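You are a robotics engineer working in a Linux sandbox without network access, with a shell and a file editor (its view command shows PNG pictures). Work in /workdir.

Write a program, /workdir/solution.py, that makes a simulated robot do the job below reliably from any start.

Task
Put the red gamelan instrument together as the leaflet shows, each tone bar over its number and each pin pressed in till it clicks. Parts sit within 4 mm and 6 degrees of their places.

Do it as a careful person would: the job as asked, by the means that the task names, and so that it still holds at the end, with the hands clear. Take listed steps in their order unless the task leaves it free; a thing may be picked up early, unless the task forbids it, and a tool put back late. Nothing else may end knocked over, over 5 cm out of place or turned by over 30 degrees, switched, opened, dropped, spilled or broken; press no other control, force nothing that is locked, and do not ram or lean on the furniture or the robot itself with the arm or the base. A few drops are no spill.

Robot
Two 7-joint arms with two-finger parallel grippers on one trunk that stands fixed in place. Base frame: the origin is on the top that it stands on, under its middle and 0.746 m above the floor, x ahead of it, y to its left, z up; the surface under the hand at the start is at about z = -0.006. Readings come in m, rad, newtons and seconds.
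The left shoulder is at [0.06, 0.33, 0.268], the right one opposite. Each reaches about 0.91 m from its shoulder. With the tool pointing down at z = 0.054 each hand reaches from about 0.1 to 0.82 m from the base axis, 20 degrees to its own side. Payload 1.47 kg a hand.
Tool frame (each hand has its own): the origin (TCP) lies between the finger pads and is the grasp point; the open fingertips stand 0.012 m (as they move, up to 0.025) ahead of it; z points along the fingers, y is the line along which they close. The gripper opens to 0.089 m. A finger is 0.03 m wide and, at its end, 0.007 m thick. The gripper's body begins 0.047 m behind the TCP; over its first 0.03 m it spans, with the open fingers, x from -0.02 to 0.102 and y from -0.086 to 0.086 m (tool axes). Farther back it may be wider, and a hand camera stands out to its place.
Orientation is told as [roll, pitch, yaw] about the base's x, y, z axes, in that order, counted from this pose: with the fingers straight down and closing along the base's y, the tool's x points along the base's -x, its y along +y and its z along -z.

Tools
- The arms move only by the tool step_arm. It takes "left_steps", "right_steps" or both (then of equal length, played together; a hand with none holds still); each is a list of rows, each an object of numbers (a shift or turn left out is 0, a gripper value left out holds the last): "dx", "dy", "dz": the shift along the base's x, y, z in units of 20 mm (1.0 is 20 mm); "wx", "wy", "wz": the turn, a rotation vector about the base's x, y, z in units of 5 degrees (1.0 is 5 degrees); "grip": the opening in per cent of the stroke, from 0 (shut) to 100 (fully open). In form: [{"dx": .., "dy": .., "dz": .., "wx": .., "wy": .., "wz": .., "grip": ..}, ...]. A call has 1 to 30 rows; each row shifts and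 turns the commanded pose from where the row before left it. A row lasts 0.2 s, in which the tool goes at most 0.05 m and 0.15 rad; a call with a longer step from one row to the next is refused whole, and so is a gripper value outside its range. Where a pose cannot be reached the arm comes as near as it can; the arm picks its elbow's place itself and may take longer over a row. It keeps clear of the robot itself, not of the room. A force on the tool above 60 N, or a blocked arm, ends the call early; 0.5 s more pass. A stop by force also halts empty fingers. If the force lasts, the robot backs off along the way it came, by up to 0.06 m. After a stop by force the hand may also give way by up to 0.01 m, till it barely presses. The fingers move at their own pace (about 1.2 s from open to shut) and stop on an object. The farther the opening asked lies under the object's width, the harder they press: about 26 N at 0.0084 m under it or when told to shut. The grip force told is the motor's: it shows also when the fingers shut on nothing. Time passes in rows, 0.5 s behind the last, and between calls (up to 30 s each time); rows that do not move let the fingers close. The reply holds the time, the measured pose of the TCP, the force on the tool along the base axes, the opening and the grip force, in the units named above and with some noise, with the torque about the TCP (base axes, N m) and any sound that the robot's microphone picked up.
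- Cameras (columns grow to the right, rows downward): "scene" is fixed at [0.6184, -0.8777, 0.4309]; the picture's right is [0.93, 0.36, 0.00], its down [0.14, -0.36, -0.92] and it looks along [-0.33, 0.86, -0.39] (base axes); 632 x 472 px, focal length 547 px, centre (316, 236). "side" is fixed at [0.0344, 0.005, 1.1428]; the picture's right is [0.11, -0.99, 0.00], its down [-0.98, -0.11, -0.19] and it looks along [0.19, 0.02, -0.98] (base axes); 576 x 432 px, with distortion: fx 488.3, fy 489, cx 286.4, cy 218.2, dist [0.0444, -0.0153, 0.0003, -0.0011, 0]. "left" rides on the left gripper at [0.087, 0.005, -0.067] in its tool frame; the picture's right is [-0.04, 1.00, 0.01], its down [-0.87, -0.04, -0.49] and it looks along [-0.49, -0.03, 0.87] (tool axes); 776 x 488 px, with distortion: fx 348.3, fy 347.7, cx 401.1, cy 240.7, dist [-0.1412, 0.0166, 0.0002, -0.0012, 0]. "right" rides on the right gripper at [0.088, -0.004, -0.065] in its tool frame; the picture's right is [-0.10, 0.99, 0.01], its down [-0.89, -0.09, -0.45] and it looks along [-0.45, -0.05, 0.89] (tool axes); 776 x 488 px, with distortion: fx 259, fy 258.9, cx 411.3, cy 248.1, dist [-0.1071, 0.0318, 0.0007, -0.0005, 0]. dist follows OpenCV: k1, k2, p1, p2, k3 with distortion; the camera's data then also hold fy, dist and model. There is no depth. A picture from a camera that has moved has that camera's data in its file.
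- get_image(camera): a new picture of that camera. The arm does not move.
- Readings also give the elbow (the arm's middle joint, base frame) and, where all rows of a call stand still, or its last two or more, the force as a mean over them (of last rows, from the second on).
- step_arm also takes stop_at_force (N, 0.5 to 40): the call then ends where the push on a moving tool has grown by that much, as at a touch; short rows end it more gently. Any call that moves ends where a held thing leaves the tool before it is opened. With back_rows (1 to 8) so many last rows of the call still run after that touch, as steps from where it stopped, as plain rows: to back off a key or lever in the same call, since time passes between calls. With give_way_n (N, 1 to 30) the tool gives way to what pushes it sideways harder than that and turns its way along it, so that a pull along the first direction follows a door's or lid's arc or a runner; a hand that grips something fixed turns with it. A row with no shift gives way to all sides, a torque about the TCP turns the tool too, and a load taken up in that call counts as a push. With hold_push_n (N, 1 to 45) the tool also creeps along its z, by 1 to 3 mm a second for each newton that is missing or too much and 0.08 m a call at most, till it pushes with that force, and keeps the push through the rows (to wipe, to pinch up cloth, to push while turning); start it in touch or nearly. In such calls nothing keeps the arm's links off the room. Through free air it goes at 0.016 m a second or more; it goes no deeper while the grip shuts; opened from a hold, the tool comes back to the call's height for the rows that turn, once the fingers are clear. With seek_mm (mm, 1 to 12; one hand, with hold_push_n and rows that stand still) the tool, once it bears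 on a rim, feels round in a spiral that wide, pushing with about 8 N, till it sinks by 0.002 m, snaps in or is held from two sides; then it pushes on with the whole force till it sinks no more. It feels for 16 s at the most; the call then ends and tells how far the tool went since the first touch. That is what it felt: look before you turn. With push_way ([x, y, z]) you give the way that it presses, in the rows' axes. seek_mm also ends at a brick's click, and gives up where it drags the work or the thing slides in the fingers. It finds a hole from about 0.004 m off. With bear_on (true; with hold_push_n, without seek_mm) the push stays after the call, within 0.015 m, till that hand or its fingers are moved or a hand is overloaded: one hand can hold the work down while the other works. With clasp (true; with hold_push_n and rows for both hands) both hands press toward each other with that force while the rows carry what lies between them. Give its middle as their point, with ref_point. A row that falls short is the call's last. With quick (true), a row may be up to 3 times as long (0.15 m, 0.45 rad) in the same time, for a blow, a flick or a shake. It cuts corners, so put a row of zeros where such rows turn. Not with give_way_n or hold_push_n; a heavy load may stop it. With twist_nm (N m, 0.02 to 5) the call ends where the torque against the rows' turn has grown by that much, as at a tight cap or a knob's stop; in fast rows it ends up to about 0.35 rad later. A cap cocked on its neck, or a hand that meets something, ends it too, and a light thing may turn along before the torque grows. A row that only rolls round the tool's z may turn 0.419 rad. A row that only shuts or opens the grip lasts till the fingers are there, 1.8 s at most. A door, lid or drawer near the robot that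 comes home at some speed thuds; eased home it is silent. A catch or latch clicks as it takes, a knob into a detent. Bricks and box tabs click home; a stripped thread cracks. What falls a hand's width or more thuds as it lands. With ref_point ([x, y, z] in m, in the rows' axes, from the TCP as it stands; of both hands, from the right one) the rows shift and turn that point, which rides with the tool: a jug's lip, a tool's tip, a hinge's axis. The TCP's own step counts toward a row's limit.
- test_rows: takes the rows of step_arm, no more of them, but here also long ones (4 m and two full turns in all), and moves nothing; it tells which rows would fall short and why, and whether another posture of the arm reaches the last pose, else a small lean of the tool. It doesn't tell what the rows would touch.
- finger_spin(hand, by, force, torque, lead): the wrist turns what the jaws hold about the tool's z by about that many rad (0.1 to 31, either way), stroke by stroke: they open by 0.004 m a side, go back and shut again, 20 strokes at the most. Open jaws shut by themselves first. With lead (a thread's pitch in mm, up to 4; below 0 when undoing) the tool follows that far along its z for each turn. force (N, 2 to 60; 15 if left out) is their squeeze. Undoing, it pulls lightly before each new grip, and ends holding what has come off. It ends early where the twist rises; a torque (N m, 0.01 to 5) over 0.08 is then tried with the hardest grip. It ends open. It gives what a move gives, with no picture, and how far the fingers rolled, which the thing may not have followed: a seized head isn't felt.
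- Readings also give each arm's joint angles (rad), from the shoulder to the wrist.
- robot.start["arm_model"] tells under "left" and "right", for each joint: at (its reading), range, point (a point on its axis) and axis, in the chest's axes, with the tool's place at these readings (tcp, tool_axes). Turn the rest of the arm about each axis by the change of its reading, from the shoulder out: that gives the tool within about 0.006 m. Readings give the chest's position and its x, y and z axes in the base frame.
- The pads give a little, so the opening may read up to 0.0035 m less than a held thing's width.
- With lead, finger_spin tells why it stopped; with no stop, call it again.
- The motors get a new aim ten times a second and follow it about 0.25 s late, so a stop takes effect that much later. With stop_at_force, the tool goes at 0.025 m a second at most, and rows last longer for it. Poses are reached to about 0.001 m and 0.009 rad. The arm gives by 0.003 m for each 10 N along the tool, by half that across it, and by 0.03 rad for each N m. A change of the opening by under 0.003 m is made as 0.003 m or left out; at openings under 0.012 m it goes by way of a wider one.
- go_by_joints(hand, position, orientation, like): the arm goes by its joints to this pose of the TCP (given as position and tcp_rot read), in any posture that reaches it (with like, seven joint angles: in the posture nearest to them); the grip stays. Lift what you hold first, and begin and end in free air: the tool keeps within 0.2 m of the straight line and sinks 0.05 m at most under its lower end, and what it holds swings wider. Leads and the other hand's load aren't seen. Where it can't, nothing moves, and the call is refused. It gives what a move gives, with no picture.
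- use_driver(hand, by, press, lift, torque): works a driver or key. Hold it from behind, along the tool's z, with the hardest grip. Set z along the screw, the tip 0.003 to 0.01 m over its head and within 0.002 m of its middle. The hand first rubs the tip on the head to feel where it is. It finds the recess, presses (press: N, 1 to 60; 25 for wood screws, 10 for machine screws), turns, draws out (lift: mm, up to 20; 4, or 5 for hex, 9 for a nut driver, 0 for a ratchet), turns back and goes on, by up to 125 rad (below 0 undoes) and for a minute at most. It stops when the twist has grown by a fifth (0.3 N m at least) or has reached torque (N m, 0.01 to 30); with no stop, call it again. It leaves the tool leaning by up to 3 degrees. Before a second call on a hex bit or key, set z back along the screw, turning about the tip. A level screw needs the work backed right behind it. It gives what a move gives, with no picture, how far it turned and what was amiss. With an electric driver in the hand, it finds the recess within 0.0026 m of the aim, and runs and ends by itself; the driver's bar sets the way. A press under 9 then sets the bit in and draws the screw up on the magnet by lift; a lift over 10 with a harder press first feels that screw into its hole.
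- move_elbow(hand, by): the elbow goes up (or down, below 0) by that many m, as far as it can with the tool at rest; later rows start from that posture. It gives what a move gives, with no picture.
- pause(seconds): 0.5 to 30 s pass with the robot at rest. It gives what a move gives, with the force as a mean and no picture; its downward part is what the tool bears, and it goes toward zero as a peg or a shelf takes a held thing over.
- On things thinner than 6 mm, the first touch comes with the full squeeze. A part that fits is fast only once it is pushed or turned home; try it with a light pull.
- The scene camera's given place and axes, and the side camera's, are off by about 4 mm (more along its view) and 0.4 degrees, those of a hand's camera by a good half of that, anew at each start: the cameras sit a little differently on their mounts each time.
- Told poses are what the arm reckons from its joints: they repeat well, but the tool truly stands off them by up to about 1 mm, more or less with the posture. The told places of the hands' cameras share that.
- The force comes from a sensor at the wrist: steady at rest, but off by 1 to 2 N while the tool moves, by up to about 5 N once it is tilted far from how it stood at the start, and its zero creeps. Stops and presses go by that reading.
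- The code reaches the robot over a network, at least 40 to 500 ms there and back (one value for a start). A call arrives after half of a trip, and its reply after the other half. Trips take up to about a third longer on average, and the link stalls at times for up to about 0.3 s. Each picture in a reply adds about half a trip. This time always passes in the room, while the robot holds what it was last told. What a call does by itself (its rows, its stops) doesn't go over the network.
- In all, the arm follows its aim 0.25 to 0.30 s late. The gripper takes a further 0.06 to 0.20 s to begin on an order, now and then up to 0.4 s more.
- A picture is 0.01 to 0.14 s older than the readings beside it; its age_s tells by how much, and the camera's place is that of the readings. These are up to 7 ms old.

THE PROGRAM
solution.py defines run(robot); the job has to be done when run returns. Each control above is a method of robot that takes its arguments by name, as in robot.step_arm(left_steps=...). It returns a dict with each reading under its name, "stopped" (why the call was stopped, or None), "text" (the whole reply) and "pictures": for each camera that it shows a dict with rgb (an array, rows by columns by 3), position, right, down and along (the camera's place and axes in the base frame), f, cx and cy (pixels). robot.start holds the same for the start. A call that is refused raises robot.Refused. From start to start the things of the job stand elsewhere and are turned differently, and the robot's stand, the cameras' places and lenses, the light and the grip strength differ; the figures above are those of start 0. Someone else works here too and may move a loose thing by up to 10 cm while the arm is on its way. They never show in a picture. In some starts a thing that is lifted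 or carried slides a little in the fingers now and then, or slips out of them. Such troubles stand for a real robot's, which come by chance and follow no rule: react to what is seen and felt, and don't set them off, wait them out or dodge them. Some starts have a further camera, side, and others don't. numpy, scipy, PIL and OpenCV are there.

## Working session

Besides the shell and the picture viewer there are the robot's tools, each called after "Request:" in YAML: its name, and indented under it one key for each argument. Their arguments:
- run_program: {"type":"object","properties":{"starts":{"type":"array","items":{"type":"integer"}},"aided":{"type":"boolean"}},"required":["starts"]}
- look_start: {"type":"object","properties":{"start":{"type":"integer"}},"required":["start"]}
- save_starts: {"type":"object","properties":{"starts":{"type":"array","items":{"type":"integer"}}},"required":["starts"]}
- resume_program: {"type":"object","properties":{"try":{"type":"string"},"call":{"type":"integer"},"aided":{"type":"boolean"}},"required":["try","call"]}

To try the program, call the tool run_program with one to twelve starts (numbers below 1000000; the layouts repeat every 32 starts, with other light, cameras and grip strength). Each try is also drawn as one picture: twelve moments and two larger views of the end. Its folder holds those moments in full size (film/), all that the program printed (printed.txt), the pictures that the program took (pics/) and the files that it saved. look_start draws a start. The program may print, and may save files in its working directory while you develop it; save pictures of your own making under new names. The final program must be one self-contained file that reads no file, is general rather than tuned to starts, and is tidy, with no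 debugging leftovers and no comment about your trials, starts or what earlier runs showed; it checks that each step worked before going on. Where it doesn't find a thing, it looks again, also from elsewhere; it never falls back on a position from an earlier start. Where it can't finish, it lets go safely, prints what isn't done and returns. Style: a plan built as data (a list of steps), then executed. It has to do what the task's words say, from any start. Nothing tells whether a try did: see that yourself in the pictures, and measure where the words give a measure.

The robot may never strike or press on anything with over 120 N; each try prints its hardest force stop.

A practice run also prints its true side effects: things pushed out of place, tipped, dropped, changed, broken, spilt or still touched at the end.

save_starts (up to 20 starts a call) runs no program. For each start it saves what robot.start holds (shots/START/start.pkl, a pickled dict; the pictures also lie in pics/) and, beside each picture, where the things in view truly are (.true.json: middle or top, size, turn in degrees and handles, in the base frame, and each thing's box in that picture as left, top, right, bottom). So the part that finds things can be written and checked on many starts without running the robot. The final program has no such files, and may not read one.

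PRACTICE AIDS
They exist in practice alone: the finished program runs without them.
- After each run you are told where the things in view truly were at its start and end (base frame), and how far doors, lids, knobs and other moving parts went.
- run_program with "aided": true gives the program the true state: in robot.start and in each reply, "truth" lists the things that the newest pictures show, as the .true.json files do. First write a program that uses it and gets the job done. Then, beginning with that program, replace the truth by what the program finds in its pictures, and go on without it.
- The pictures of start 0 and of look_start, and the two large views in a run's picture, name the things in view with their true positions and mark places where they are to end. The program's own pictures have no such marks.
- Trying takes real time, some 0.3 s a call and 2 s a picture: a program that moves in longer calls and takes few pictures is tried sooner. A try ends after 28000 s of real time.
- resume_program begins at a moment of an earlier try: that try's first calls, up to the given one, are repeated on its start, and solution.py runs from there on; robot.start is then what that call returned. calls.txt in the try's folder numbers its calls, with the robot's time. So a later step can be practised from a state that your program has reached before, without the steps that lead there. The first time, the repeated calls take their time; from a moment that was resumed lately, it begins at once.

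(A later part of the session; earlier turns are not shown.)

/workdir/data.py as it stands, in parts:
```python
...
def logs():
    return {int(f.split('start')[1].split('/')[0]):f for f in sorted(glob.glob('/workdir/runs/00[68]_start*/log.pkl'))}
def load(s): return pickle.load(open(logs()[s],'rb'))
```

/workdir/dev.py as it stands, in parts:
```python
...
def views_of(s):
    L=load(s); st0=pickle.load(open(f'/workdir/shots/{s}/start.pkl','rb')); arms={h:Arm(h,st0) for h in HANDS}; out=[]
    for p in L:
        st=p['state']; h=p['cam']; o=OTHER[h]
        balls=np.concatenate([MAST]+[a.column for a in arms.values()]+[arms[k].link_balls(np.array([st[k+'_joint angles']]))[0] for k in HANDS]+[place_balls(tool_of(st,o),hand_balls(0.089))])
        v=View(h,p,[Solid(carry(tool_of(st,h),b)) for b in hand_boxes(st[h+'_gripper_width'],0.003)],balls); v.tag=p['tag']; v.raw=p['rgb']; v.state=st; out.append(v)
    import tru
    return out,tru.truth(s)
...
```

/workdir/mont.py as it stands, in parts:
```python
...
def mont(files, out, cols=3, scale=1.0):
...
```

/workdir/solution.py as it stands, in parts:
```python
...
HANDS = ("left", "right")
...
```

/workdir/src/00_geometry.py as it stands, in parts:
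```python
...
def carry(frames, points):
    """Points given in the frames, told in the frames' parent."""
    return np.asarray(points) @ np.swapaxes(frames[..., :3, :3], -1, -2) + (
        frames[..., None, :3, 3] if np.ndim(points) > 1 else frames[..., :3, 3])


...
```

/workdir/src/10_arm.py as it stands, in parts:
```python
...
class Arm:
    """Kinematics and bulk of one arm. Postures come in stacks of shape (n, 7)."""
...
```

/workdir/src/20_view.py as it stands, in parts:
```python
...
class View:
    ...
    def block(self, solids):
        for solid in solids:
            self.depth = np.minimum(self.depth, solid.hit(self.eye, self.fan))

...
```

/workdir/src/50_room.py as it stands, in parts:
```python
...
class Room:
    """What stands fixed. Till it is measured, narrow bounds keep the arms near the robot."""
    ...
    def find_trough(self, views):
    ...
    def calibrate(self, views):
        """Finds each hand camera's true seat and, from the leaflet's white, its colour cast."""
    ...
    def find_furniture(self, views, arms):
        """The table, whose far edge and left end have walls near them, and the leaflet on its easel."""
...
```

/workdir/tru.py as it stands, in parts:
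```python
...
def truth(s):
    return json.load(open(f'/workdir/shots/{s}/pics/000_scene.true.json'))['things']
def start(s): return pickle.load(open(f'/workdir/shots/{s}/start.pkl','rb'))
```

```bash
cd /workdir && cat src/50_room.py src/60_body.py
```

```text
# --------------------------------------------------------------------------
# The room
# --------------------------------------------------------------------------

LEVEL = np.array([1, 1, 0, 0, 0, 1])


def level_poses(xs, ys, z, degrees):
    x, y, yaw = combos(xs, ys, degrees)
    return pose(turn(EZ, yaw * DEGREE), np.c_[x, y, np.full_like(x, z)])


def locate(shape, views, frames, widths, freedom):
    frames, scores = shape.climb(views, top_few(frames, shape.match(views, frames, widths[0]), 5), widths, freedom)
    if scores.max() < 0.25:
        raise Setback("the table, the trough or the leaflet is not in sight")
    return frames[scores.argmax()]


class Room:
    """What stands fixed. Till it is measured, narrow bounds keep the arms near the robot."""

    def __init__(self):
        self.trough, self.table, self.page, self.scale, self.table_z = None, None, None, 1.0, 0.0
        self.space = Solid(box((-0.7, 0.64), (-0.8, 0.52), (-1, 2)))
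        self.leaflet = Solid(np.concatenate([box((0.46, 1), (-1, 1), [0]), box((0.62, 1), (-1, 1), [0.29])]))
        self.screens, self.fixtures = [], []
        self.camera_fixes = {}

    @property
    def ceiling(self):
        """Nothing on the table but the leaflet reaches this high."""
        return self.table_z + 0.135 * self.scale

    def gap(self, balls):
        return (np.minimum(-self.space.distance(balls[..., :3]), self.leaflet.distance(balls[..., :3])) - balls[..., 3]).min(-1)

    def on_table(self, points, margin=0.0):
        return (np.abs(carry(inv(self.table), points)[..., :2]) < np.array(TABLE_HALF) - margin).all(-1)

    def find_trough(self, views):
        frames = level_poses(np.arange(0.2, 0.46, 0.025), np.arange(-0.33, 0.34, 0.03), 0.05, np.arange(-122, -57, 8))
        rough = locate(TROUGH_TOP, views, frames, np.geomspace(0.025, 0.008, 6), LEVEL)
        scales, x, z = combos(np.arange(0.88, 1.13, 0.02), np.arange(-0.028, 0.029, 0.004), (-0.007, 0, 0.007))
        frames = rough @ pose(at=np.c_[x, 0 * x, z])
        best = TROUGH.match(views, frames @ pose(scales[:, None, None] * np.eye(3)), 0.005).argmax()
        self.trough, self.scale = frames[best], scales[best]
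        self.fit_trough(views, 1e-3)

    def fit_trough(self, views, doubt):
        """Fits the trough's place and size together with how each hand camera truly sits."""
        def model(params, view):
            fix = nudge(params[5:].reshape(2, 6)[HANDS.index(view.camera)])
            trough = self.trough @ pose(turn(EZ, params[3]) * (self.scale + params[4]), params[:3])
            return carry(view.frame @ inv(view.frame @ fix) @ trough, TROUGH.segments)

        spread = np.r_[0.01, 0.01, 0.01, 0.03, 0.03, doubt * np.tile([0.002, 0.002, 0.003, 0.005, 0.005, 0.005], 2)]
        params, share = fit_edges([v for v in views if v.camera in HANDS], model, TROUGH.paint.tint, spread, (8, 6, 4, 3, 2, 2))
        if share < 0.6:
            raise Setback("the trough does not show clearly")
        self.trough, self.scale = self.trough @ pose(turn(EZ, params[3]), params[:3]), self.scale + params[4]
        self.table_z = self.trough[2, 3] - TROUGH_HEIGHT * self.scale
        return nudge(params[5:].reshape(2, 6))

    def calibrate(self, views):
        """Finds each hand camera's true seat and, from the leaflet's white, its colour cast."""
        paper = carry(self.page, box(np.linspace(-0.19, 0.19, 20), np.linspace(-0.15, 0.05, 10), [0.003]))
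        for hand, fix in zip(HANDS, self.fit_trough(views, 1)):
            own = [view for view in views if view.camera == hand]
            whites = np.concatenate([view.colour(paper[view.sees(paper)]) for view in own] + [np.ones((1, 3))])
            self.camera_fixes[hand] = fix, np.exp(PAPER - np.median(whites - whites.mean(1, keepdims=True), 0))
            for view in own:
                view.correct(*self.camera_fixes[hand])

    def find_furniture(self, views, arms):
        """The table, whose far edge and left end have walls near them, and the leaflet on its easel."""
        near = np.arange(-0.09, 0.1, 0.03)
        frames = level_poses(self.trough[0, 3] + near, self.trough[1, 3] + near, self.table_z, np.arange(-12, 13, 3))
        self.table = locate(TABLE, views, frames, np.geomspace(0.04, 0.008, 8), LEVEL)
        self.space = Solid(carry(self.table, box((-1.1, TABLE_HALF[0] - 0.005), (-0.95, TABLE_HALF[1] + 0.08), (-1, 2))))
        feet = level_poses(np.arange(-0.2, 0.21, 0.02), np.arange(0.15, 0.36, 0.012), -0.05 * self.scale, np.arange(-16, 17, 4))
        frames = self.trough @ feet @ pose(turn(EX, LEAFLET_SLOPE)) @ pose(at=LEAFLET_HALF[1] * EY)
        page = locate(LEAFLET, views, frames, np.geomspace(0.025, 0.006, 8), LEVEL)

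        def model(params, _):
            return carry(shifted(page, [*params[:2], 0]), LEAFLET.segments * [1 + params[2], 1, 1])

        params, _ = fit_edges(views, model, LEAFLET.paint.tint, (0.01, 0.01, 0.05), (14, 10, 6, 3))
        self.page, face = shifted(page, [*params[:2], 0]), model(params, None).reshape(-1, 3)
        back = face - 0.02 * unit(page[:3, 2] * [1, 1, 0])
        self.leaflet = Solid(np.concatenate([face, back, face - 0.02 * page[:3, 1], back * [1, 1, 0] - 0.02 * EZ]))
        self.fixtures = [Solid(carry(self.trough, self.scale * corners)) for corners in trough_boxes()] + [self.leaflet]
        self.fixtures += [Solid(box((-0.078, 0.078), (-0.078, 0.078), (-0.03, 0.012)) + [*arm.shoulder[:2], 0]) for arm in arms]
        self.screens = [self.fixtures[0], self.leaflet]


def clutter_heights(views, cells, table_z, levels):
    """How high wood or brass may stand on each cell: up to where some view looks past it."""
    points = cells[..., None, :] + (table_z + levels)[:, None] * EZ
    blocked = np.ones(points.shape[:-1], bool)
    for view in views:
        unsure = points[blocked]
        blocked[blocked] = ~view.sees(unsure) | (view.colour(unsure) @ (RED - (GREEN + BLUE) / 2) > 0.12)
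        blocked = np.logical_and.accumulate(blocked, -1)
    return np.append(-FAR, levels + 0.003)[blocked.sum(-1)]


class Clutter:
    """The racks and blocks round a part, as a field of distances."""
    CELL, HALF, TOP = 0.0025, 0.12, 0.1

    def __init__(self, room, part, fresh_views, old_views):
        self.origin = np.append(part.centre[:2] - self.HALF, room.table_z)
        steps, levels = np.arange(0, 2 * self.HALF, self.CELL), np.arange(0.006, 0.062, 0.004)
        cells = box(steps + self.origin[0], steps + self.origin[1], [0]).reshape(len(steps), len(steps), 3)
        fresh, old = (clutter_heights(views, cells, room.table_z, levels) for views in (fresh_views, old_views))
        heights = np.minimum(fresh, np.maximum(old, 0.032))
        own = KDTree(part.points[:, :2]).query(cells[..., :2], distance_upper_bound=0.004)[0] < FAR
        trough = np.any([solid.distance(cells) < 0.003 for solid in room.fixtures[:2]], 0)
        heights[own | trough] = -FAR
        full = heights[..., None] > np.arange(0, self.TOP, self.CELL)
        full[0, 0, 0] = True
        outside, inside = ndimage.distance_transform_edt(~full), ndimage.distance_transform_edt(full)
        self.field = self.CELL * np.where(full, 0.5 - inside, outside - 0.5)

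    def distance(self, points):
        return ndimage.map_coordinates(self.field, np.moveaxis((points - self.origin) / self.CELL, -1, 0), order=1, cval=FAR)


# --------------------------------------------------------------------------
# Moving and looking
# --------------------------------------------------------------------------

def between(start, goal, shares):
    """Poses on the straight way from start to goal."""
    swing = Rotation.from_matrix(goal[:3, :3] @ start[:3, :3].T).as_rotvec()
    return pose(turn(unit(swing), shares * norm(swing)) @ start[:3, :3],
                start[:3, 3] + shares[:, None] * (goal[:3, 3] - start[:3, 3]))


class Body:
    """The robot's controls. Moves through free air are checked against the room and the robot."""

    def __init__(self, robot, room):
        self.robot, self.room, self.now = robot, room, robot.start
        self.arms = {hand: Arm(hand, robot.start) for hand in HANDS}
        self.loads = dict.fromkeys(HANDS)
        self.mounts = {hand: inv(self.tool(hand)) @ self.look(hand).frame for hand in HANDS}

    def call(self, control, **arguments):
        try:
            self.now = getattr(self.robot, control)(**arguments)
        except self.robot.Refused as refusal:
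            raise Setback(f"{control} was refused: {refusal}") from refusal

    def tool(self, hand):
        rot = Rotation.from_euler("xyz", self.now[f"{hand}_tcp_rot"]).as_matrix()
        return pose(rot @ TOOL_DOWN, self.now[f"{hand}_position"])

    def joints(self, hand):
        return np.array(self.now[f"{hand}_joint angles"])

    def opening(self, hand):
        return np.clip(self.now[f"{hand}_gripper_width"], 0, STROKE)

    def force(self, hand):
        return np.array(self.now[f"{hand}_contact_force"])

    def bulk(self, hand, q=None):
        """Balls round the arm's links, the hand and its load."""
        q = self.joints(hand)[None] if q is None else q
        balls, load = hand_balls(self.opening(hand)), self.loads[hand]
        if load:
            corners = box(*zip(load.kind.points.min(0), load.kind.points.max(0)))
            balls = np.concatenate([balls, np.c_[carry(load.frame, corners), np.full(8, MM)]])
        return np.concatenate([self.arms[hand].link_balls(q), place_balls(self.arms[hand].chain(q)[0], balls)], 1)

    def gap(self, hand, q, low=False):
        """How clear the postures are of all but the other arm; low leaves out the fingers and the clutter."""
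        balls = self.bulk(hand, q)
        upper_arm, front = balls[:, :5], balls[:, 12:]
        bulky = np.concatenate([balls[:, :13], balls[:, 19:27]], 1) if low else balls
        floating = balls[:, :13] if low else balls
        return np.min([self.room.gap(bulky), (floating[..., 2] - floating[..., 3]).min(1) - self.room.ceiling,
                       ball_gap(balls, np.concatenate([MAST, self.arms[OTHER[hand]].column])),
                       ball_gap(front, self.arms[hand].column), ball_gap(front, upper_arm)], 0)

    def reach(self, hand, stages, low=False):
        """Postures for ways that pass through the stages' poses, and which ways are good."""
        q, good = self.arms[hand].solve(stages[0])
        good &= self.gap(hand, q) > 0.004
        postures = [q]
        for goals in stages[1:]:
            q = q.copy()
            if good.any():
                q[good], fine = self.arms[hand].solve(goals[good], q[good])
                good[good] = fine & (self.gap(hand, q[good], low) > 0.002) & (np.abs(q - postures[-1])[good].max(1) < 1.3)
            postures.append(q)
        return np.stack(postures, 1), good

    def effort(self, hand, postures):
        return np.abs(postures[:, 0] - self.joints(hand)).max(1) + 0.5 * np.abs(postures[:, :, 4]).max(1)

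    def hover(self, tools, load=None):
        """The tool poses, raised till the hand and a load, given in the tool frame, are over the clutter."""
        balls = place_balls(tools, hand_balls(STROKE))
        lowest = np.minimum((balls[..., 2] - balls[..., 3]).min(-1), tools[..., 2, 3] - 0.033)
        if load is not None:
            lowest = np.minimum(lowest, carry(tools, load)[..., 2].min(-1))
        return shifted(tools, np.maximum(self.room.ceiling + 0.016 - lowest, 0)[..., None] * EZ)

    def leg_is_free(self, hand, starts, ends, mind_other):
        """For each leg: whether the joints can go straight, as go_by_joints asks, no nearer to things than its ends."""
        q = np.linspace(starts, ends, 21, axis=1)
        flat = q.reshape(-1, 7)
        gaps = self.gap(hand, flat)
        if mind_other:
            gaps = np.minimum(gaps, ball_gap(self.bulk(hand, flat), self.bulk(OTHER[hand])) - 0.01)
        gaps, way = gaps.reshape(q.shape[:2]), self.arms[hand].chain(flat)[0][:, :3, 3].reshape(len(q), -1, 3)
        return ((gaps.min(1) > np.minimum(gaps[:, [0, -1]].min(1) - 0.002, 0.002))
                & (way[..., 2].min(1) > way[:, [0, -1], 2].min(1) - 0.04)
                & (norm(way - np.linspace(way[:, 0], way[:, -1], 21, axis=1)).max(1) < 0.17))

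    def route(self, hand, goal, mind_other):
        """Postures that lead to the goal, by way of up to two others."""
        start, arm, random = self.joints(hand), self.arms[hand], np.random.default_rng(0)
        if self.leg_is_free(hand, start[None], goal[None], mind_other)[0]:
            return [goal]
        for spread, count in itertools.product((0.15, 0.3, 0.5, 0.8), (1, 2)):
            vias = np.linspace(start, goal, count + 2)[1:-1] if count == 1 else np.array([start, goal])
            vias = vias + spread * (random.normal(size=(30, count, 7)) * [1, 1, 0, 1, 0.7, 0.7, 1] - [0, 1, 0, 0, 0, 0, 0])
            vias = np.clip(vias, arm.range[:, 0] + 0.15, arm.range[:, 1] - 0.15)
            ways = np.concatenate([np.tile(start, (30, 1, 1)), vias, np.tile(goal, (30, 1, 1))], 1)
            flat = vias.reshape(-1, 7)
            clear = (self.gap(hand, flat) > 0.02) & (flat[:, 3] > 0.75) & (np.abs(flat[:, 5]) > 0.25)
            if mind_other:
                clear &= ball_gap(self.bulk(hand, flat), self.bulk(OTHER[hand])) > 0.03
            ways = ways[clear.reshape(30, count).all(1)]
            for leg in range(count + 1):
                if len(ways):
                    ways = ways[self.leg_is_free(hand, ways[:, leg], ways[:, leg + 1], mind_other)]
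            if len(ways):
                return list(ways[np.abs(np.diff(ways, axis=1)).max(2).sum(1).argmin(), 1:])
        raise Setback(f"the {hand} arm finds no free way")

    def follow(self, hand, route):
        for q in route:
            tool = self.arms[hand].chain(q[None])[0][0]
            self.call("go_by_joints", hand=hand, position=tool[:3, 3].tolist(), like=q.tolist(),
                      orientation=Rotation.from_matrix(tool[:3, :3] @ TOOL_DOWN).as_euler("xyz").tolist())
            if self.now["stopped"]:
                raise Setback(f"the {hand} arm was stopped: {self.now['stopped']}")

    def park(self, hand, clear_of):
        """Folds the arm away over its own foot, clear of these balls."""
        arm = self.arms[hand]
        radius, angle, z = combos((0.22, 0.3), np.arange(-30, 151, 15) * DEGREE, (0.36, 0.56))
        places = arm.shoulder * [1, 1, 0] + radius[:, None] * heading(angle * np.sign(arm.shoulder[1])) + z[:, None] * EZ
        q, _ = arm.solve(pose(TOOL_DOWN, places))
        q[:, 6] = np.clip(self.joints(hand)[6], -2, 2)
        gaps = np.minimum(ball_gap(self.bulk(hand, q), clear_of), ball_gap(self.bulk(hand, q), self.bulk(OTHER[hand])))
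        costs = np.abs(angle - 1.1) + 2 * radius - z - 20 * np.minimum(gaps, 0.1) + FAR * (self.gap(hand, q) < 0.02)
        if gaps[costs.argmin()] < 0.015:
            raise Setback(f"the {hand} arm cannot get out of the way")
        self.rise(hand)
        self.follow(hand, self.route(hand, q[costs.argmin()], True))

    def make_way(self, hand, postures):
        balls = self.bulk(hand, postures).reshape(-1, 4)
        if ball_gap(self.bulk(OTHER[hand]), balls)[0] < 0.045:
            self.park(OTHER[hand], balls)

    def travel(self, hand, postures):
        """Goes to the first posture, with the other arm out of the way of all of them."""
        self.rise(hand)
        route = self.route(hand, postures[0], False)
        stops = np.array([self.joints(hand), *route, *postures[1:]])
        self.make_way(hand, np.linspace(stops[:-1], stops[1:], 12).reshape(-1, 7))
        self.follow(hand, route)

    def glide(self, hand, goal, speed=0.15, **options):
        """Moves the tool straight to the goal; tells why it was stopped, if it was."""
        start = self.tool(hand)
        shift, swing = goal[:3, 3] - start[:3, 3], Rotation.from_matrix(goal[:3, :3] @ start[:3, :3].T).as_rotvec()
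        count = int(np.clip(np.ceil(max(norm(shift) / (0.2 * speed), norm(swing) / 0.11)), 1, 30))
        row = dict(zip(("dx", "dy", "dz", "wx", "wy", "wz"), (np.r_[shift / 0.02, swing / (5 * DEGREE)] / count).tolist()))
        self.call("step_arm", **{f"{hand}_steps": [row] * count}, **options)
        return self.now["stopped"]

    def move(self, hand, goal, speed=0.15, **options):
        """A glide that has to get through."""
        if self.glide(hand, goal, speed, **options):
            raise Setback(f"the {hand} hand was stopped: {self.now['stopped']}")

    def rise(self, hand):
        tool, load = self.tool(hand), self.loads[hand]
        goal = self.hover(tool, load and load.points)
        if goal[2, 3] > tool[2, 3] + 0.008:
            self.move(hand, goal)

    def grip(self, hand, opening):
        if abs(self.opening(hand) - opening) > 0.001:
            self.call("step_arm", **{f"{hand}_steps": [{"grip": float(np.clip(100 * opening / STROKE, 0, 100))}]})
        return self.opening(hand)

    def look(self, camera):
        """A new picture, with the robot, the trough and the leaflet marked as standing in its way."""
        solids, balls = list(self.room.screens), [MAST]
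        for hand, arm in self.arms.items():
            solids += [Solid(carry(self.tool(hand), corners)) for corners in hand_boxes(self.opening(hand), 0.002)]
            bulk = self.bulk(hand)[0]
            balls += [arm.column, bulk[:13]] + [bulk[19:27]] * (hand != camera)
        view = View(camera, self.robot.get_image(camera=camera)["pictures"][camera], solids, np.concatenate(balls))
        if camera in self.room.camera_fixes:
            view.correct(*self.room.camera_fixes[camera])
        return view

    def sweep(self, hands, target, offsets):
        """Pictures of the target from places near these offsets from it, by the hand that gets there best."""
        dx, dy, dz, roll = combos((0, -0.05, 0.05, -0.11, 0.11), (0, -0.06, 0.06, -0.13, 0.13), (0, 0.06), around(12))
        aside, options = np.c_[dx, dy, dz], []
        for hand in hands:
            eyes = target + np.array(offsets)[:, None] + aside
            tools = pose(axes(target - eyes, heading(roll)) @ turn(EX, -0.17), eyes) @ inv(self.mounts[hand])
            postures, good = self.reach(hand, tools)
            costs = self.effort(hand, postures) + 40 * norm(aside) + 3 * norm(target - self.tool(hand)[:3, 3])
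            options += [(costs[k], hand, postures[k], tools[:, k]) for k in np.flatnonzero(good)]
        if not options:
            raise Setback("no camera gets a view of the place")
        _, hand, postures, tools = min(options, key=lambda option: option[0])
        self.travel(hand, postures)
        views = [self.look(hand)]
        for tool in tools[1:]:
            self.move(hand, tool)
            views.append(self.look(hand))
        return views
```

```bash
cd /workdir && cat dev.py data.py tru.py mont.py py; cat exp/e3.py; cat exp/t6.py; ls runs | tail -30
```

```text
import glob,pickle,sys,time
from data import *
from mont import mont
exec(compile(''.join(open(f).read() for f in sorted(glob.glob('/workdir/src/*.py'))),'all','exec'))
np.set_printoptions(precision=3,suppress=True,linewidth=170)
def tool_of(st,h): return pose(Rotation.from_euler('xyz',st[h+'_tcp_rot']).as_matrix()@TOOL_DOWN,st[h+'_position'])
def views_of(s):
    L=load(s); st0=pickle.load(open(f'/workdir/shots/{s}/start.pkl','rb')); arms={h:Arm(h,st0) for h in HANDS}; out=[]
    for p in L:
        st=p['state']; h=p['cam']; o=OTHER[h]
        balls=np.concatenate([MAST]+[a.column for a in arms.values()]+[arms[k].link_balls(np.array([st[k+'_joint angles']]))[0] for k in HANDS]+[place_balls(tool_of(st,o),hand_balls(0.089))])
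        v=View(h,p,[Solid(carry(tool_of(st,h),b)) for b in hand_boxes(st[h+'_gripper_width'],0.003)],balls); v.tag=p['tag']; v.raw=p['rgb']; v.state=st; out.append(v)
    import tru
    return out,tru.truth(s)
def draw(v,segs,scale=2,col=(255,255,255),im=None):
    if im is None: im=cv2.resize(np.ascontiguousarray(v.rgb[...,::-1].astype(np.uint8)),None,fx=scale,fy=scale,interpolation=cv2.INTER_CUBIC)
    P=((v.project(segs)+0.5)*scale-0.5)*16
    for (a,b),ok in zip(P.astype(int),v.sees(segs.mean(1))):
        if ok and a.min()>0 and b.min()>0: cv2.line(im,tuple(a),tuple(((a+b)//2)),col,1,cv2.LINE_AA,4)
    return im
def crop(v,im,p,r,scale=2,out=None):
    c=v.project(np.asarray(p))*scale; r=int(r/norm(p-v.eye)*v.focal[0]*scale)
    c=cv2.getRectSubPix(im,(2*r,2*r),tuple(np.clip(c,0,np.array(im.shape[1::-1])-1).astype(float)))
    return c if out is None else cv2.resize(c,(out,out),interpolation=cv2.INTER_CUBIC if out>2*r else cv2.INTER_AREA)
def quick_cal(V,t):
    sc=t['size'][0]/0.49; yaw=np.radians(t['yaw'])
    F=pose(turn(EZ,yaw),[*t['centre'][:2],t['foot_top_z'][0]+0.0555*sc])@pose(at=[0,0.025*sc,0])
    def model(p,v):
        k=5+6*HANDS.index(v.camera)
        return carry(v.frame@inv(nudge(p[k:k+6]))@inv(v.frame)@F@pose(turn(EZ,p[3])*(sc+p[4]),p[:3]),TROUGH.segments)
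    m=[2*MM,2*MM,3*MM,.005,.005,.005]
    p,q=fit_edges(V,model,TROUGH.paint.tint,[.01,.01,.01,.03,.002]+m+m,[8,6,4,3,2,2])
    for v in V: k=5+6*HANDS.index(v.camera); v.frame=v.frame@nudge(p[k:k+6])
    return F@pose(turn(EZ,p[3]),p[:3]),sc+p[4]
def plane(v,F,sc,xr,yr,res,step=None):
    xs=np.arange(xr[0],xr[1],res); ys=np.arange(yr[1],yr[0],-res)
    X=carry(F,np.stack([*np.meshgrid(xs,ys),np.zeros((len(ys),len(xs)))],-1)*MM*sc); uv=v.project(X).astype(np.float32)
    im=cv2.remap(np.ascontiguousarray(v.raw[...,::-1]),uv[...,0],uv[...,1],cv2.INTER_CUBIC)
    if step:
        for x in np.arange(np.ceil(xr[0]/step)*step,xr[1],step):
            c=int(round((x-xr[0])/res)); im[::5,min(c,im.shape[1]-1)]=255; cv2.putText(im,f'{x:.0f}',(c,10),0,0.35,(0,255,255),1)
        for y in np.arange(np.ceil(yr[0]/step)*step,yr[1],step):
            r=int(round((yr[1]-y)/res)); im[min(r,im.shape[0]-1),::5]=255; cv2.putText(im,f'{y:.0f}',(0,r),0,0.35,(0,255,255),1)
    return im
import os
def prepared(s):
    f=f'/tmp/prep{s}.pkl'
    if os.path.exists(f):
        D,tr,F,sc=pickle.load(open(f,'rb')); V=[]
        for d in D:
            v=View.__new__(View); v.__dict__.update(d); v.rgb=cv2.GaussianBlur(v.raw.astype(np.float32),(0,0),0.6); v.log=np.log(v.rgb+12); V.append(v)
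        return V,tr,F,sc
    V,tr=views_of(s); F,sc=quick_cal(V,tr[0]); O=[v for v in V if v.tag=='over']
    x,y,a=combos(np.arange(-0.16,0.17,0.02),np.arange(0.15,0.36,0.012),np.radians(np.arange(-12,13,4)))
    fr=F@pose(turn(EZ,a),np.c_[x,y,0*x-0.05*sc])@pose(turn(EX,LEAFLET_SLOPE))@pose(at=[0,LEAFLET_HALF[1],0])
    fr,q2=LEAFLET.climb(O,top_few(fr,LEAFLET.match(O,fr,0.025),5),np.geomspace(0.025,0.006,8)); L=fr[q2.argmax()]
    P=carry(L,box((-.225,.225),(-.165,.165),[0])); P=np.concatenate([P,P*[1,1,0]-0.02*EZ])
    for v in V: v.block([Solid(P),Solid(carry(F,sc*box((-.245,.245),(-.075,.075),(-.06,0))))])
    pickle.dump(([{k:x for k,x in v.__dict__.items() if k not in('rgb','log')} for v in V],tr,F,sc),open(f,'wb')); return V,tr,F,sc
import pickle,glob
def logs():
    return {int(f.split('start')[1].split('/')[0]):f for f in sorted(glob.glob('/workdir/runs/00[68]_start*/log.pkl'))}
def load(s): return pickle.load(open(logs()[s],'rb'))
import json,glob,pickle
def truth(s):
    return json.load(open(f'/workdir/shots/{s}/pics/000_scene.true.json'))['things']
def start(s): return pickle.load(open(f'/workdir/shots/{s}/start.pkl','rb'))
import sys, cv2, numpy as np
def mont(files, out, cols=3, scale=1.0):
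    ims=[cv2.imread(f) if isinstance(f,str) else f for f in files]
    h=max(i.shape[0] for i in ims); w=max(i.shape[1] for i in ims)
    rows=(len(ims)+cols-1)//cols
    M=np.zeros((rows*h,cols*w,3),np.uint8)
    for k,i in enumerate(ims):
        M[(k//cols)*h:(k//cols)*h+i.shape[0],(k%cols)*w:(k%cols)*w+i.shape[1]]=i
    if scale!=1: M=cv2.resize(M,None,fx=scale,fy=scale,interpolation=cv2.INTER_AREA if scale<1 else cv2.INTER_CUBIC)
    cv2.imwrite(out,M)
if __name__=='__main__':
    mont(sys.argv[4:],sys.argv[1],int(sys.argv[2]),float(sys.argv[3]))
#!/bin/bash
PYTHONPATH=/workdir:$PYTHONPATH OMP_NUM_THREADS=1 OPENBLAS_NUM_THREADS=1 exec python3 "$@"
import pickle,time
class X:
    def __init__(s,robot):
        s.robot=robot; s.r=robot.start; s.arms={h:Arm(h,s.r) for h in HANDS}; s.log=[]; s.out=open('out.txt','w')
        s.mount={}
        for h in HANDS:
            c=s.r['pictures'][h]; s.mount[h]=inv(s.tool(h))@pose(axes(c['along'],c['right']),c['position'])
        s.ty=s.r['truth'][0]['centre'][1]; s.tx=s.r['truth'][0]['centre'][0]
    def tool(s,h): return pose(Rotation.from_euler('xyz',s.r[h+'_tcp_rot']).as_matrix()@TOOL_DOWN,s.r[h+'_position'])
    def q(s,h): return np.array(s.r[h+'_joint angles'])
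    def balls(s,h,q):
        a=s.arms[h]; return a.link_balls(q),place_balls(a.chain(q)[0],hand_balls(0.089))
    def gap(s,h,q):
        L,H=s.balls(h,q); A=np.concatenate([L,H],1); o=OTHER[h]
        oL,oH=s.balls(o,s.q(o)[None]); 
        g=[ball_gap(A,np.concatenate([oL[0],oH[0],s.arms[o].column,MAST])),ball_gap(H,s.arms[h].column),ball_gap(H,L[:,:5]),(A[...,2]-A[...,3]).min(1)-0.12,
           s.ty+0.72-(A[...,1]+A[...,3]).max(1), (np.maximum(s.tx+0.3-A[...,0],np.minimum(A[...,2]-0.28,s.tx+0.44-A[...,0]))-A[...,3]).min(1)]
        return np.min(g,0)
    def go(s,h,q):
        T=s.arms[h].chain(q[None])[0][0]
        try: s.r=s.robot.go_by_joints(hand=h,position=T[:3,3].tolist(),orientation=Rotation.from_matrix(T[:3,:3]@TOOL_DOWN).as_euler('xyz').tolist(),like=q.tolist())
        except s.robot.Refused as e: print('REFUSED',h,q.round(2),e); return False
        print(h,s.r['time'],q.round(2),(s.q(h)-q).round(2),s.r['stopped'],file=s.out); return True
    def best(s,h,T,extra=0):
        q,ok=s.arms[h].solve(T); ok&=s.gap(h,q)>0.01
        cost=np.abs(q-s.q(h)).max(1)+extra+1e3*~ok
        for i in np.argsort(cost)[:40]:
            if ok[i] and s.gap(h,np.linspace(s.q(h),q[i],20)[2:]).min()>0: return s.go(h,q[i])
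        print('none',h); return False
    def park(s,h):
        return s.best(h,pose(axes(-EZ,heading(around(24))),[0.26,0.3 if h=='left' else -0.3,0.56]))
    def look(s,h,target,eye,tag):
        dx,dy,roll=combos([0,-.05,.05,.1],[0,-.06,.06,-.12,.12],around(12)); off=np.stack([dx,dy,0*dx],1); e=eye+off
        cam=pose(axes(target-e,heading(roll))@turn(EX,-0.15),e)
        if s.best(h,cam@inv(s.mount[h]),30*norm(off)): s.pic(h,tag)
    def pic(s,c,tag=''):
        r=s.robot.get_image(camera=c); p=r['pictures'][c]
        p.update(cam=c,tag=tag,state={k:v for k,v in s.r.items() if k not in('pictures','text','arm_model')},truth=r.get('truth')); s.log.append(p)
def run(robot):
    t0=time.time(); x=X(robot); c=np.array([x.tx+0.025,x.ty,0])
    x.park('right')
    for h,sg in (('left',1),('right',-1)):
        x.look(h,np.array([0.31,0.08*sg,0]),np.array([0.31,0.12*sg,0.5]),'over')
        p=np.array([c[0],np.clip(0.05*sg,c[1]-0.12,c[1]+0.12),0.2])
        q,ok=x.arms[h].solve(pose(TOOL_DOWN,p)[None]); q=q[0]
        for a in np.array([1.9,0,-1.9])*(1 if x.q(h)[6]>0 else -1):
            q[6]=a
            if x.go(h,q): x.pic(h,'cal')
        for dx,dy in ((-0.17,0.14),(-0.15,0.42),(0.17,0.42),(0.13,0.14)):
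            t=c+[dx,dy*sg,0]; x.look(h,t,t+[0,0,0.38],'survey')
        if h=='left': x.park(h)
    pickle.dump(x.log,open('log.pkl','wb')); x.out.close(); print('real',time.time()-t0,t0%1000)
from dev import *
kind=sys.argv[1]; ims=[]; stats={}
for s in ([int(a) for a in sys.argv[2:]] or sorted(logs())):
    V,tr,F,sc=prepared(s); tz=F[2,3]-0.0555*sc; t0=time.time()
    K={'pin':Pin,'scroll':Scroll,'mallet':Mallet}[kind](sc)
    wanted=lambda p:(np.abs(p[:,1]-F[1,3])<0.66)&(np.abs(p[:,0]-F[0,3])<0.46)
    hits=K.find([v for v in V if v.tag!='over'],tz,wanted,{'pin':25,'scroll':6,'mallet':5}[kind])
    hits=[(p.score,p.frame) for p in hits]
    T=[t for t in tr if kind in t['name']]; mid={'pin':[0,-17,0],'scroll':[-11,25,0],'mallet':[0,0,0]}[kind]
    err=[round(1e3*min([norm(carry(f,np.array(mid)*MM*sc)-t['centre']) for _,f in hits]+[1]),1) for t in T]
    print(s,np.array([h[0] for h in hits[:10]]).round(2),np.array(err),round(time.time()-t0,1),flush=True)
    if kind=='mallet': print('   ',(hits[0][1][:3,3]-T[0]['centre'])*1e3,len(best_views([v for v in V if v.tag!='over'],carry(hits[0][1],K.shape.middles),4)))
    N={'pin':10,'scroll':3,'mallet':1}[kind]; R={'pin':.045,'scroll':.08,'mallet':.11}[kind]; W={'pin':96,'scroll':120,'mallet':120}[kind]
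    for k in range(N):
        if k<len(hits):
            f=hits[k][1]; v=(best_views(V,carry(f,K.shape.middles),1)+V)[0]; im=crop(v,draw(v,K.shape.edges(f,v.eye),2,(255,0,255)),f[:3,3],R,2,W); cv2.putText(im,f'{s}:{hits[k][0]:.2f}',(0,10),0,0.35,(255,255,255),1)
        else: im=np.zeros((W,W,3),np.uint8)
        ims.append(im)
mont(ims,f'v/{kind}.png',{'pin':20,'scroll':15,'mallet':16}[kind])
003_start0
004_start19
005_start10
006_start15
006_start19
006_start26
006_start9
007_start7
008_start0
008_start10
008_start12
008_start14
008_start17
008_start18
008_start2
008_start22
008_start28
008_start29
008_start31
008_start7
```

View /workdir/start0/pics/000_scene.png

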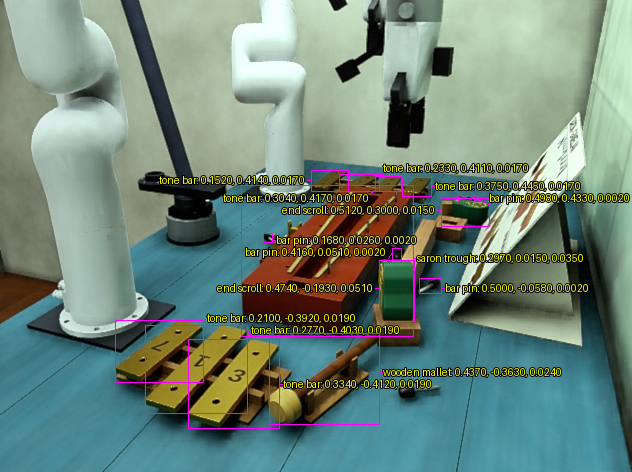

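View /workdir/start0/pics/000_side.png

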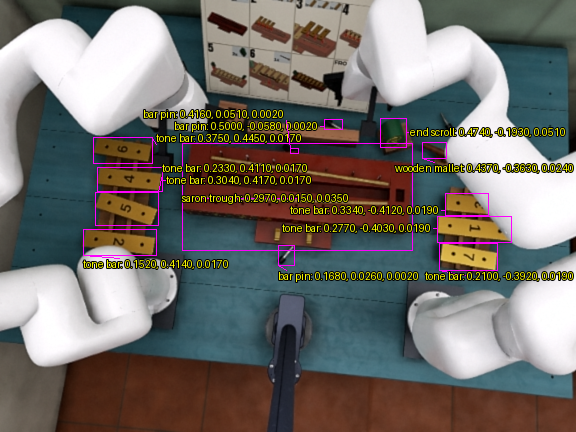

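```bash
cd /workdir && ls v | head -100; ls runs/005_start10/pics | head -50; cat shots/0/pics/000_scene.true.json | python3 -c "
import json,sys
d=json.load(sys.stdin)
print(d.keys())
for t in d['things']: print(t)
"
```

```text
a.png
b.png
mallet.png
pin.png
scroll.png
000_left.json
000_left.png
000_right.json
000_right.png
000_scene.json
000_scene.png
000_side.json
000_side.png
002_left.json
002_left.png
004_left.json
004_left.png
007_left.json
007_left.png
010_left.json
010_left.png
012_left.json
012_left.png
015_left.json
015_left.png
018_left.json
018_left.png
020_left.json
020_left.png
023_left.json
023_left.png
025_left.json
025_left.png
028_left.json
028_left.png
030_left.json
030_left.png
033_left.json
033_left.png
036_left.json
036_left.png
038_left.json
038_left.png
043_left.json
043_left.png
046_left.json
046_left.png
048_left.json
048_left.png
050_left.json
050_left.png
055_left.json
055_left.png
057_left.json
057_left.png
dict_keys(['time_s', 'things'])
{'name': 'saron trough', 'centre': [0.297, 0.015, 0.035], 'size': [0.519, 0.212, 0.083], 'yaw': -89.0, 'tilt': 0, 'foot_top_z': [-0.006, 0.077], 'box': [241, 185, 413, 336]}
{'name': 'tone bar', 'centre': [0.277, -0.403, 0.019], 'size': [0.04, 0.17, 0.008], 'yaw': 180.0, 'tilt': 0, 'foot_top_z': [0.015, 0.023], 'box': [145, 325, 247, 413]}
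{'name': 'tone bar', 'centre': [0.152, 0.414, 0.017], 'size': [0.04, 0.162, 0.008], 'yaw': 179.0, 'tilt': 0, 'foot_top_z': [0.012, 0.021], 'box': [311, 170, 348, 191]}
{'name': 'tone bar', 'centre': [0.334, -0.412, 0.019], 'size': [0.04, 0.155, 0.008], 'yaw': 1.0, 'tilt': 0, 'foot_top_z': [0.015, 0.023], 'box': [188, 339, 279, 428]}
{'name': 'tone bar', 'centre': [0.304, 0.417, 0.017], 'size': [0.04, 0.147, 0.008], 'yaw': 0.0, 'tilt': 0, 'foot_top_z': [0.012, 0.021], 'box': [375, 176, 401, 191]}
{'name': 'tone bar', 'centre': [0.233, 0.411, 0.017], 'size': [0.04, 0.14, 0.008], 'yaw': -12.0, 'tilt': 0, 'foot_top_z': [0.012, 0.021], 'box': [339, 174, 379, 191]}
{'name': 'tone bar', 'centre': [0.375, 0.445, 0.017], 'size': [0.04, 0.132, 0.008], 'yaw': -3.0, 'tilt': 0, 'foot_top_z': [0.012, 0.021], 'box': [402, 177, 431, 196]}
{'name': 'tone bar', 'centre': [0.21, -0.392, 0.019], 'size': [0.04, 0.125, 0.008], 'yaw': 176.0, 'tilt': 0, 'foot_top_z': [0.015, 0.023], 'box': [115, 320, 203, 382]}
{'name': 'end scroll', 'centre': [0.512, 0.3, 0.015], 'size': [0.058, 0.042, 0.1], 'yaw': -77.0, 'tilt': 90, 'foot_top_z': [-0.006, 0.036], 'box': [441, 198, 489, 226]}
{'name': 'end scroll', 'centre': [0.474, -0.193, 0.051], 'size': [0.058, 0.042, 0.1], 'yaw': 112.0, 'tilt': 0, 'foot_top_z': [0.001, 0.101], 'box': [379, 260, 414, 321]}
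{'name': 'wooden mallet', 'centre': [0.437, -0.363, 0.024], 'size': [0.191, 0.037, 0.037], 'yaw': -108.0, 'tilt': 0, 'foot_top_z': [0.006, 0.043], 'box': [269, 333, 379, 424]}
{'name': 'bar pin', 'centre': [0.595, 0.387, 0.002], 'size': [0.016, 0.016, 0.053], 'yaw': -128.0, 'tilt': 90, 'foot_top_z': [-0.008, 0.011]}
{'name': 'bar pin', 'centre': [0.168, 0.026, 0.002], 'size': [0.016, 0.016, 0.053], 'yaw': -86.0, 'tilt': 90, 'foot_top_z': [-0.006, 0.01], 'box': [263, 233, 272, 242]}
{'name': 'bar pin', 'centre': [0.498, 0.433, 0.002], 'size': [0.016, 0.016, 0.053], 'yaw': 137.0, 'tilt': 90, 'foot_top_z': [-0.006, 0.01], 'box': [458, 195, 474, 201]}
{'name': 'bar pin', 'centre': [0.5, -0.058, 0.002], 'size': [0.016, 0.016, 0.053], 'yaw': -115.0, 'tilt': 90, 'foot_top_z': [-0.006, 0.01], 'box': [419, 278, 441, 293]}
{'name': 'bar pin', 'centre': [0.416, 0.051, 0.002], 'size': [0.016, 0.016, 0.053], 'yaw': -159.0, 'tilt': 90, 'foot_top_z': [-0.009, 0.013], 'box': [392, 248, 401, 260]}
```

```bash
cd /workdir && cat > /tmp/m.py <<'E'
from dev import *
L=load(0)
print([(i,p['cam'],p['tag']) for i,p in enumerate(L)])
mont([p['rgb'][...,::-1] for p in [L[i] for i in (0,7,6,15)]],'v/a.png',2)
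E
./py /tmp/m.py
```

```text
[(0, 'left', 'over'), (1, 'left', 'cal'), (2, 'left', 'cal'), (3, 'left', 'cal'), (4, 'left', 'survey'), (5, 'left', 'survey'), (6, 'left', 'survey'), (7, 'left', 'survey'), (8, 'right', 'over'), (9, 'right', 'cal'), (10, 'right', 'cal'), (11, 'right', 'cal'), (12, 'right', 'survey'), (13, 'right', 'survey'), (14, 'right', 'survey'), (15, 'right', 'survey')]
```

View /workdir/v/a.png

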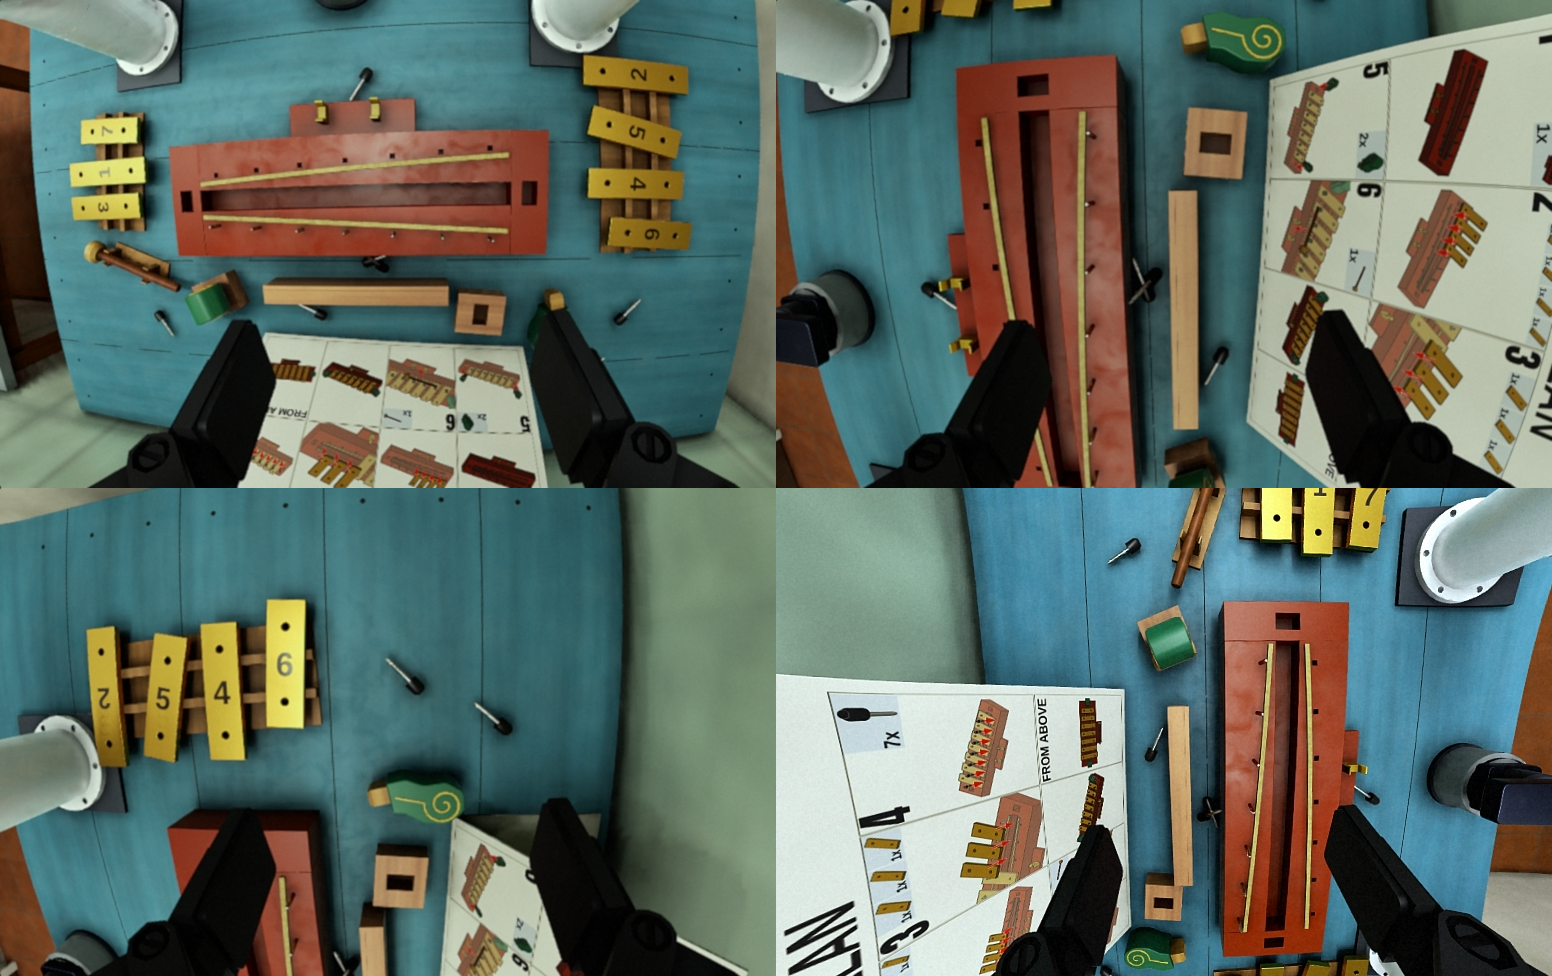

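```bash
cd /workdir && cat > /tmp/m.py <<'E'
from dev import *
import tru
R=[]
for s in range(32):
    t=tru.truth(s)[0]; R.append([s,*t['centre'][:2],t['yaw'],t['size'][0]/0.49])
print(np.array(R).T.round(2))
st=tru.start(0); print(st['arm_model']['left']['range'])
# leaflet white
out=[]
for s in sorted(logs()):
    V,tr=views_of(s); st0=tru.start(s); arms=[Arm(h,st0) for h in HANDS]
    t0=time.time(); room=Room(); O=[v for v in V if v.tag=='over']
    room.find_trough(O); room.find_furniture(O,arms); t1=time.time()
    for v in V: v.block(room.screens)
    t2=time.time()
    room.calibrate(V)
    w=[PAPER-np.log(room.camera_fixes[h][1]) for h in HANDS]; out+=w
    print(s,(carry(room.trough,[0,-0.025*room.scale,0])[:2]-tr[0]['centre'][:2])*1e3,round(room.scale-tr[0]['size'][0]/.49,4),round(1e3*(room.table_z-tr[0]['foot_top_z'][0]),1),w,round(t1-t0,1),round(t2-t1,1),round(time.time()-t2,1),flush=True)
print(np.mean(out,0),np.std(out,0))
E
./py /tmp/m.py; head -c 1500 runs/007_start7/calls.txt; cat runs/007_start7/printed.txt | head -40
```

```text
[[  0.     1.     2.     3.     4.     5.     6.     7.     8.     9.    10.    11.    12.    13.    14.    15.    16.    17.    18.    19.    20.    21.    22.
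   23.    24.    25.    26.    27.    28.    29.    30.    31.  ]
 [  0.3    0.29   0.29   0.28   0.31   0.31   0.26   0.27   0.33   0.32   0.31   0.33   0.27   0.29   0.34   0.29   0.29   0.32   0.25   0.24   0.26   0.29   0.25
    0.31   0.31   0.27   0.3    0.27   0.32   0.29   0.33   0.31]
 [  0.02   0.18  -0.2    0.21   0.05   0.18   0.17  -0.01   0.08  -0.06   0.01   0.17   0.18  -0.2   -0.17   0.12  -0.16  -0.18   0.12  -0.23   0.     0.05   0.11
    0.14   0.19  -0.11   0.18  -0.19   0.19   0.02  -0.11   0.2 ]
 [-89.   -92.   -90.   -79.   -88.   -96.   -84.   -89.   -91.   -94.   -83.   -94.   -87.   -95.   -85.   -89.   -85.   -84.   -86.   -92.   -76.   -93.   -85.
  -89.   -86.   -97.   -93.   -97.   -85.   -87.   -87.   -96.  ]
 [  1.06   0.96   1.     1.01   1.02   0.98   0.93   1.02   0.94   1.04   1.05   0.97   0.93   0.99   0.94   0.97   0.99   0.99   1.01   0.93   0.99   0.98   0.97
    0.93   0.94   0.93   0.94   0.97   1.     1.02   0.96   0.95]]
[[-3.05433, 3.05433], [-2.02458, 2.05949], [-3.05433, 3.05433], [-0.05236, 3.15905], [-3.05433, 3.05433], [-1.65806, 3.10669], [-3.05433, 3.05433]]
0 [ 0.001 -0.526] 0.0012 0.4 [array([ 0.011,  0.049, -0.062]), array([-0.019,  0.027, -0.008])] 1.0 0.1 0.5
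2 [0.145 0.531] 0.0016 0.2 [array([ 0.002, -0.   , -0.003]), array([-0.02 ,  0.065, -0.045])] 0.9 0.1 0.5
7 [-0.517  0.264] 0.0007 0.2 [array([ 0.105,  0.002, -0.109]), array([ 0.045, -0.025, -0.022])] 0.9 0.1 0.5
1 2.0 s go_by_joints
2 5.5 s go_by_joints
3 7.5 s step_arm
4 8.5 s step_arm
5 8.5 s get_image
6 8.6 s get_image
7 8.7 s test_rows
8 9.9 s step_arm
9 11.2 s step_arm
10 12.6 s step_arm
11 14.0 s step_arm
12 15.4 s step_arm
13 15.4 s get_image
14 15.5 s get_image
15 15.6 s get_image
16 16.8 s step_arm
17 21.0 s go_by_joints
18 21.9 s go_by_joints
19 22.7 s step_arm
20 23.7 s step_arm
21 23.8 s get_image
22 23.8 s get_image
23 23.9 s test_rows
24 25.1 s step_arm
25 26.5 s step_arm
26 27.9 s step_arm
27 29.2 s step_arm
28 30.6 s step_arm
29 30.7 s get_image
30 30.7 s get_image
31 30.8 s get_image
32 32.0 s step_armTraceback (most recent call last):
  File "/tmp/m.py", line 13, in <module>
    room.find_trough(O); room.find_furniture(O,arms); t1=time.time()
    ~~~~~~~~~~~~~~~~^^^
  File "all", line 793, in find_trough
  File "all", line 805, in fit_trough
dev.Setback: the trough does not show clearly
```

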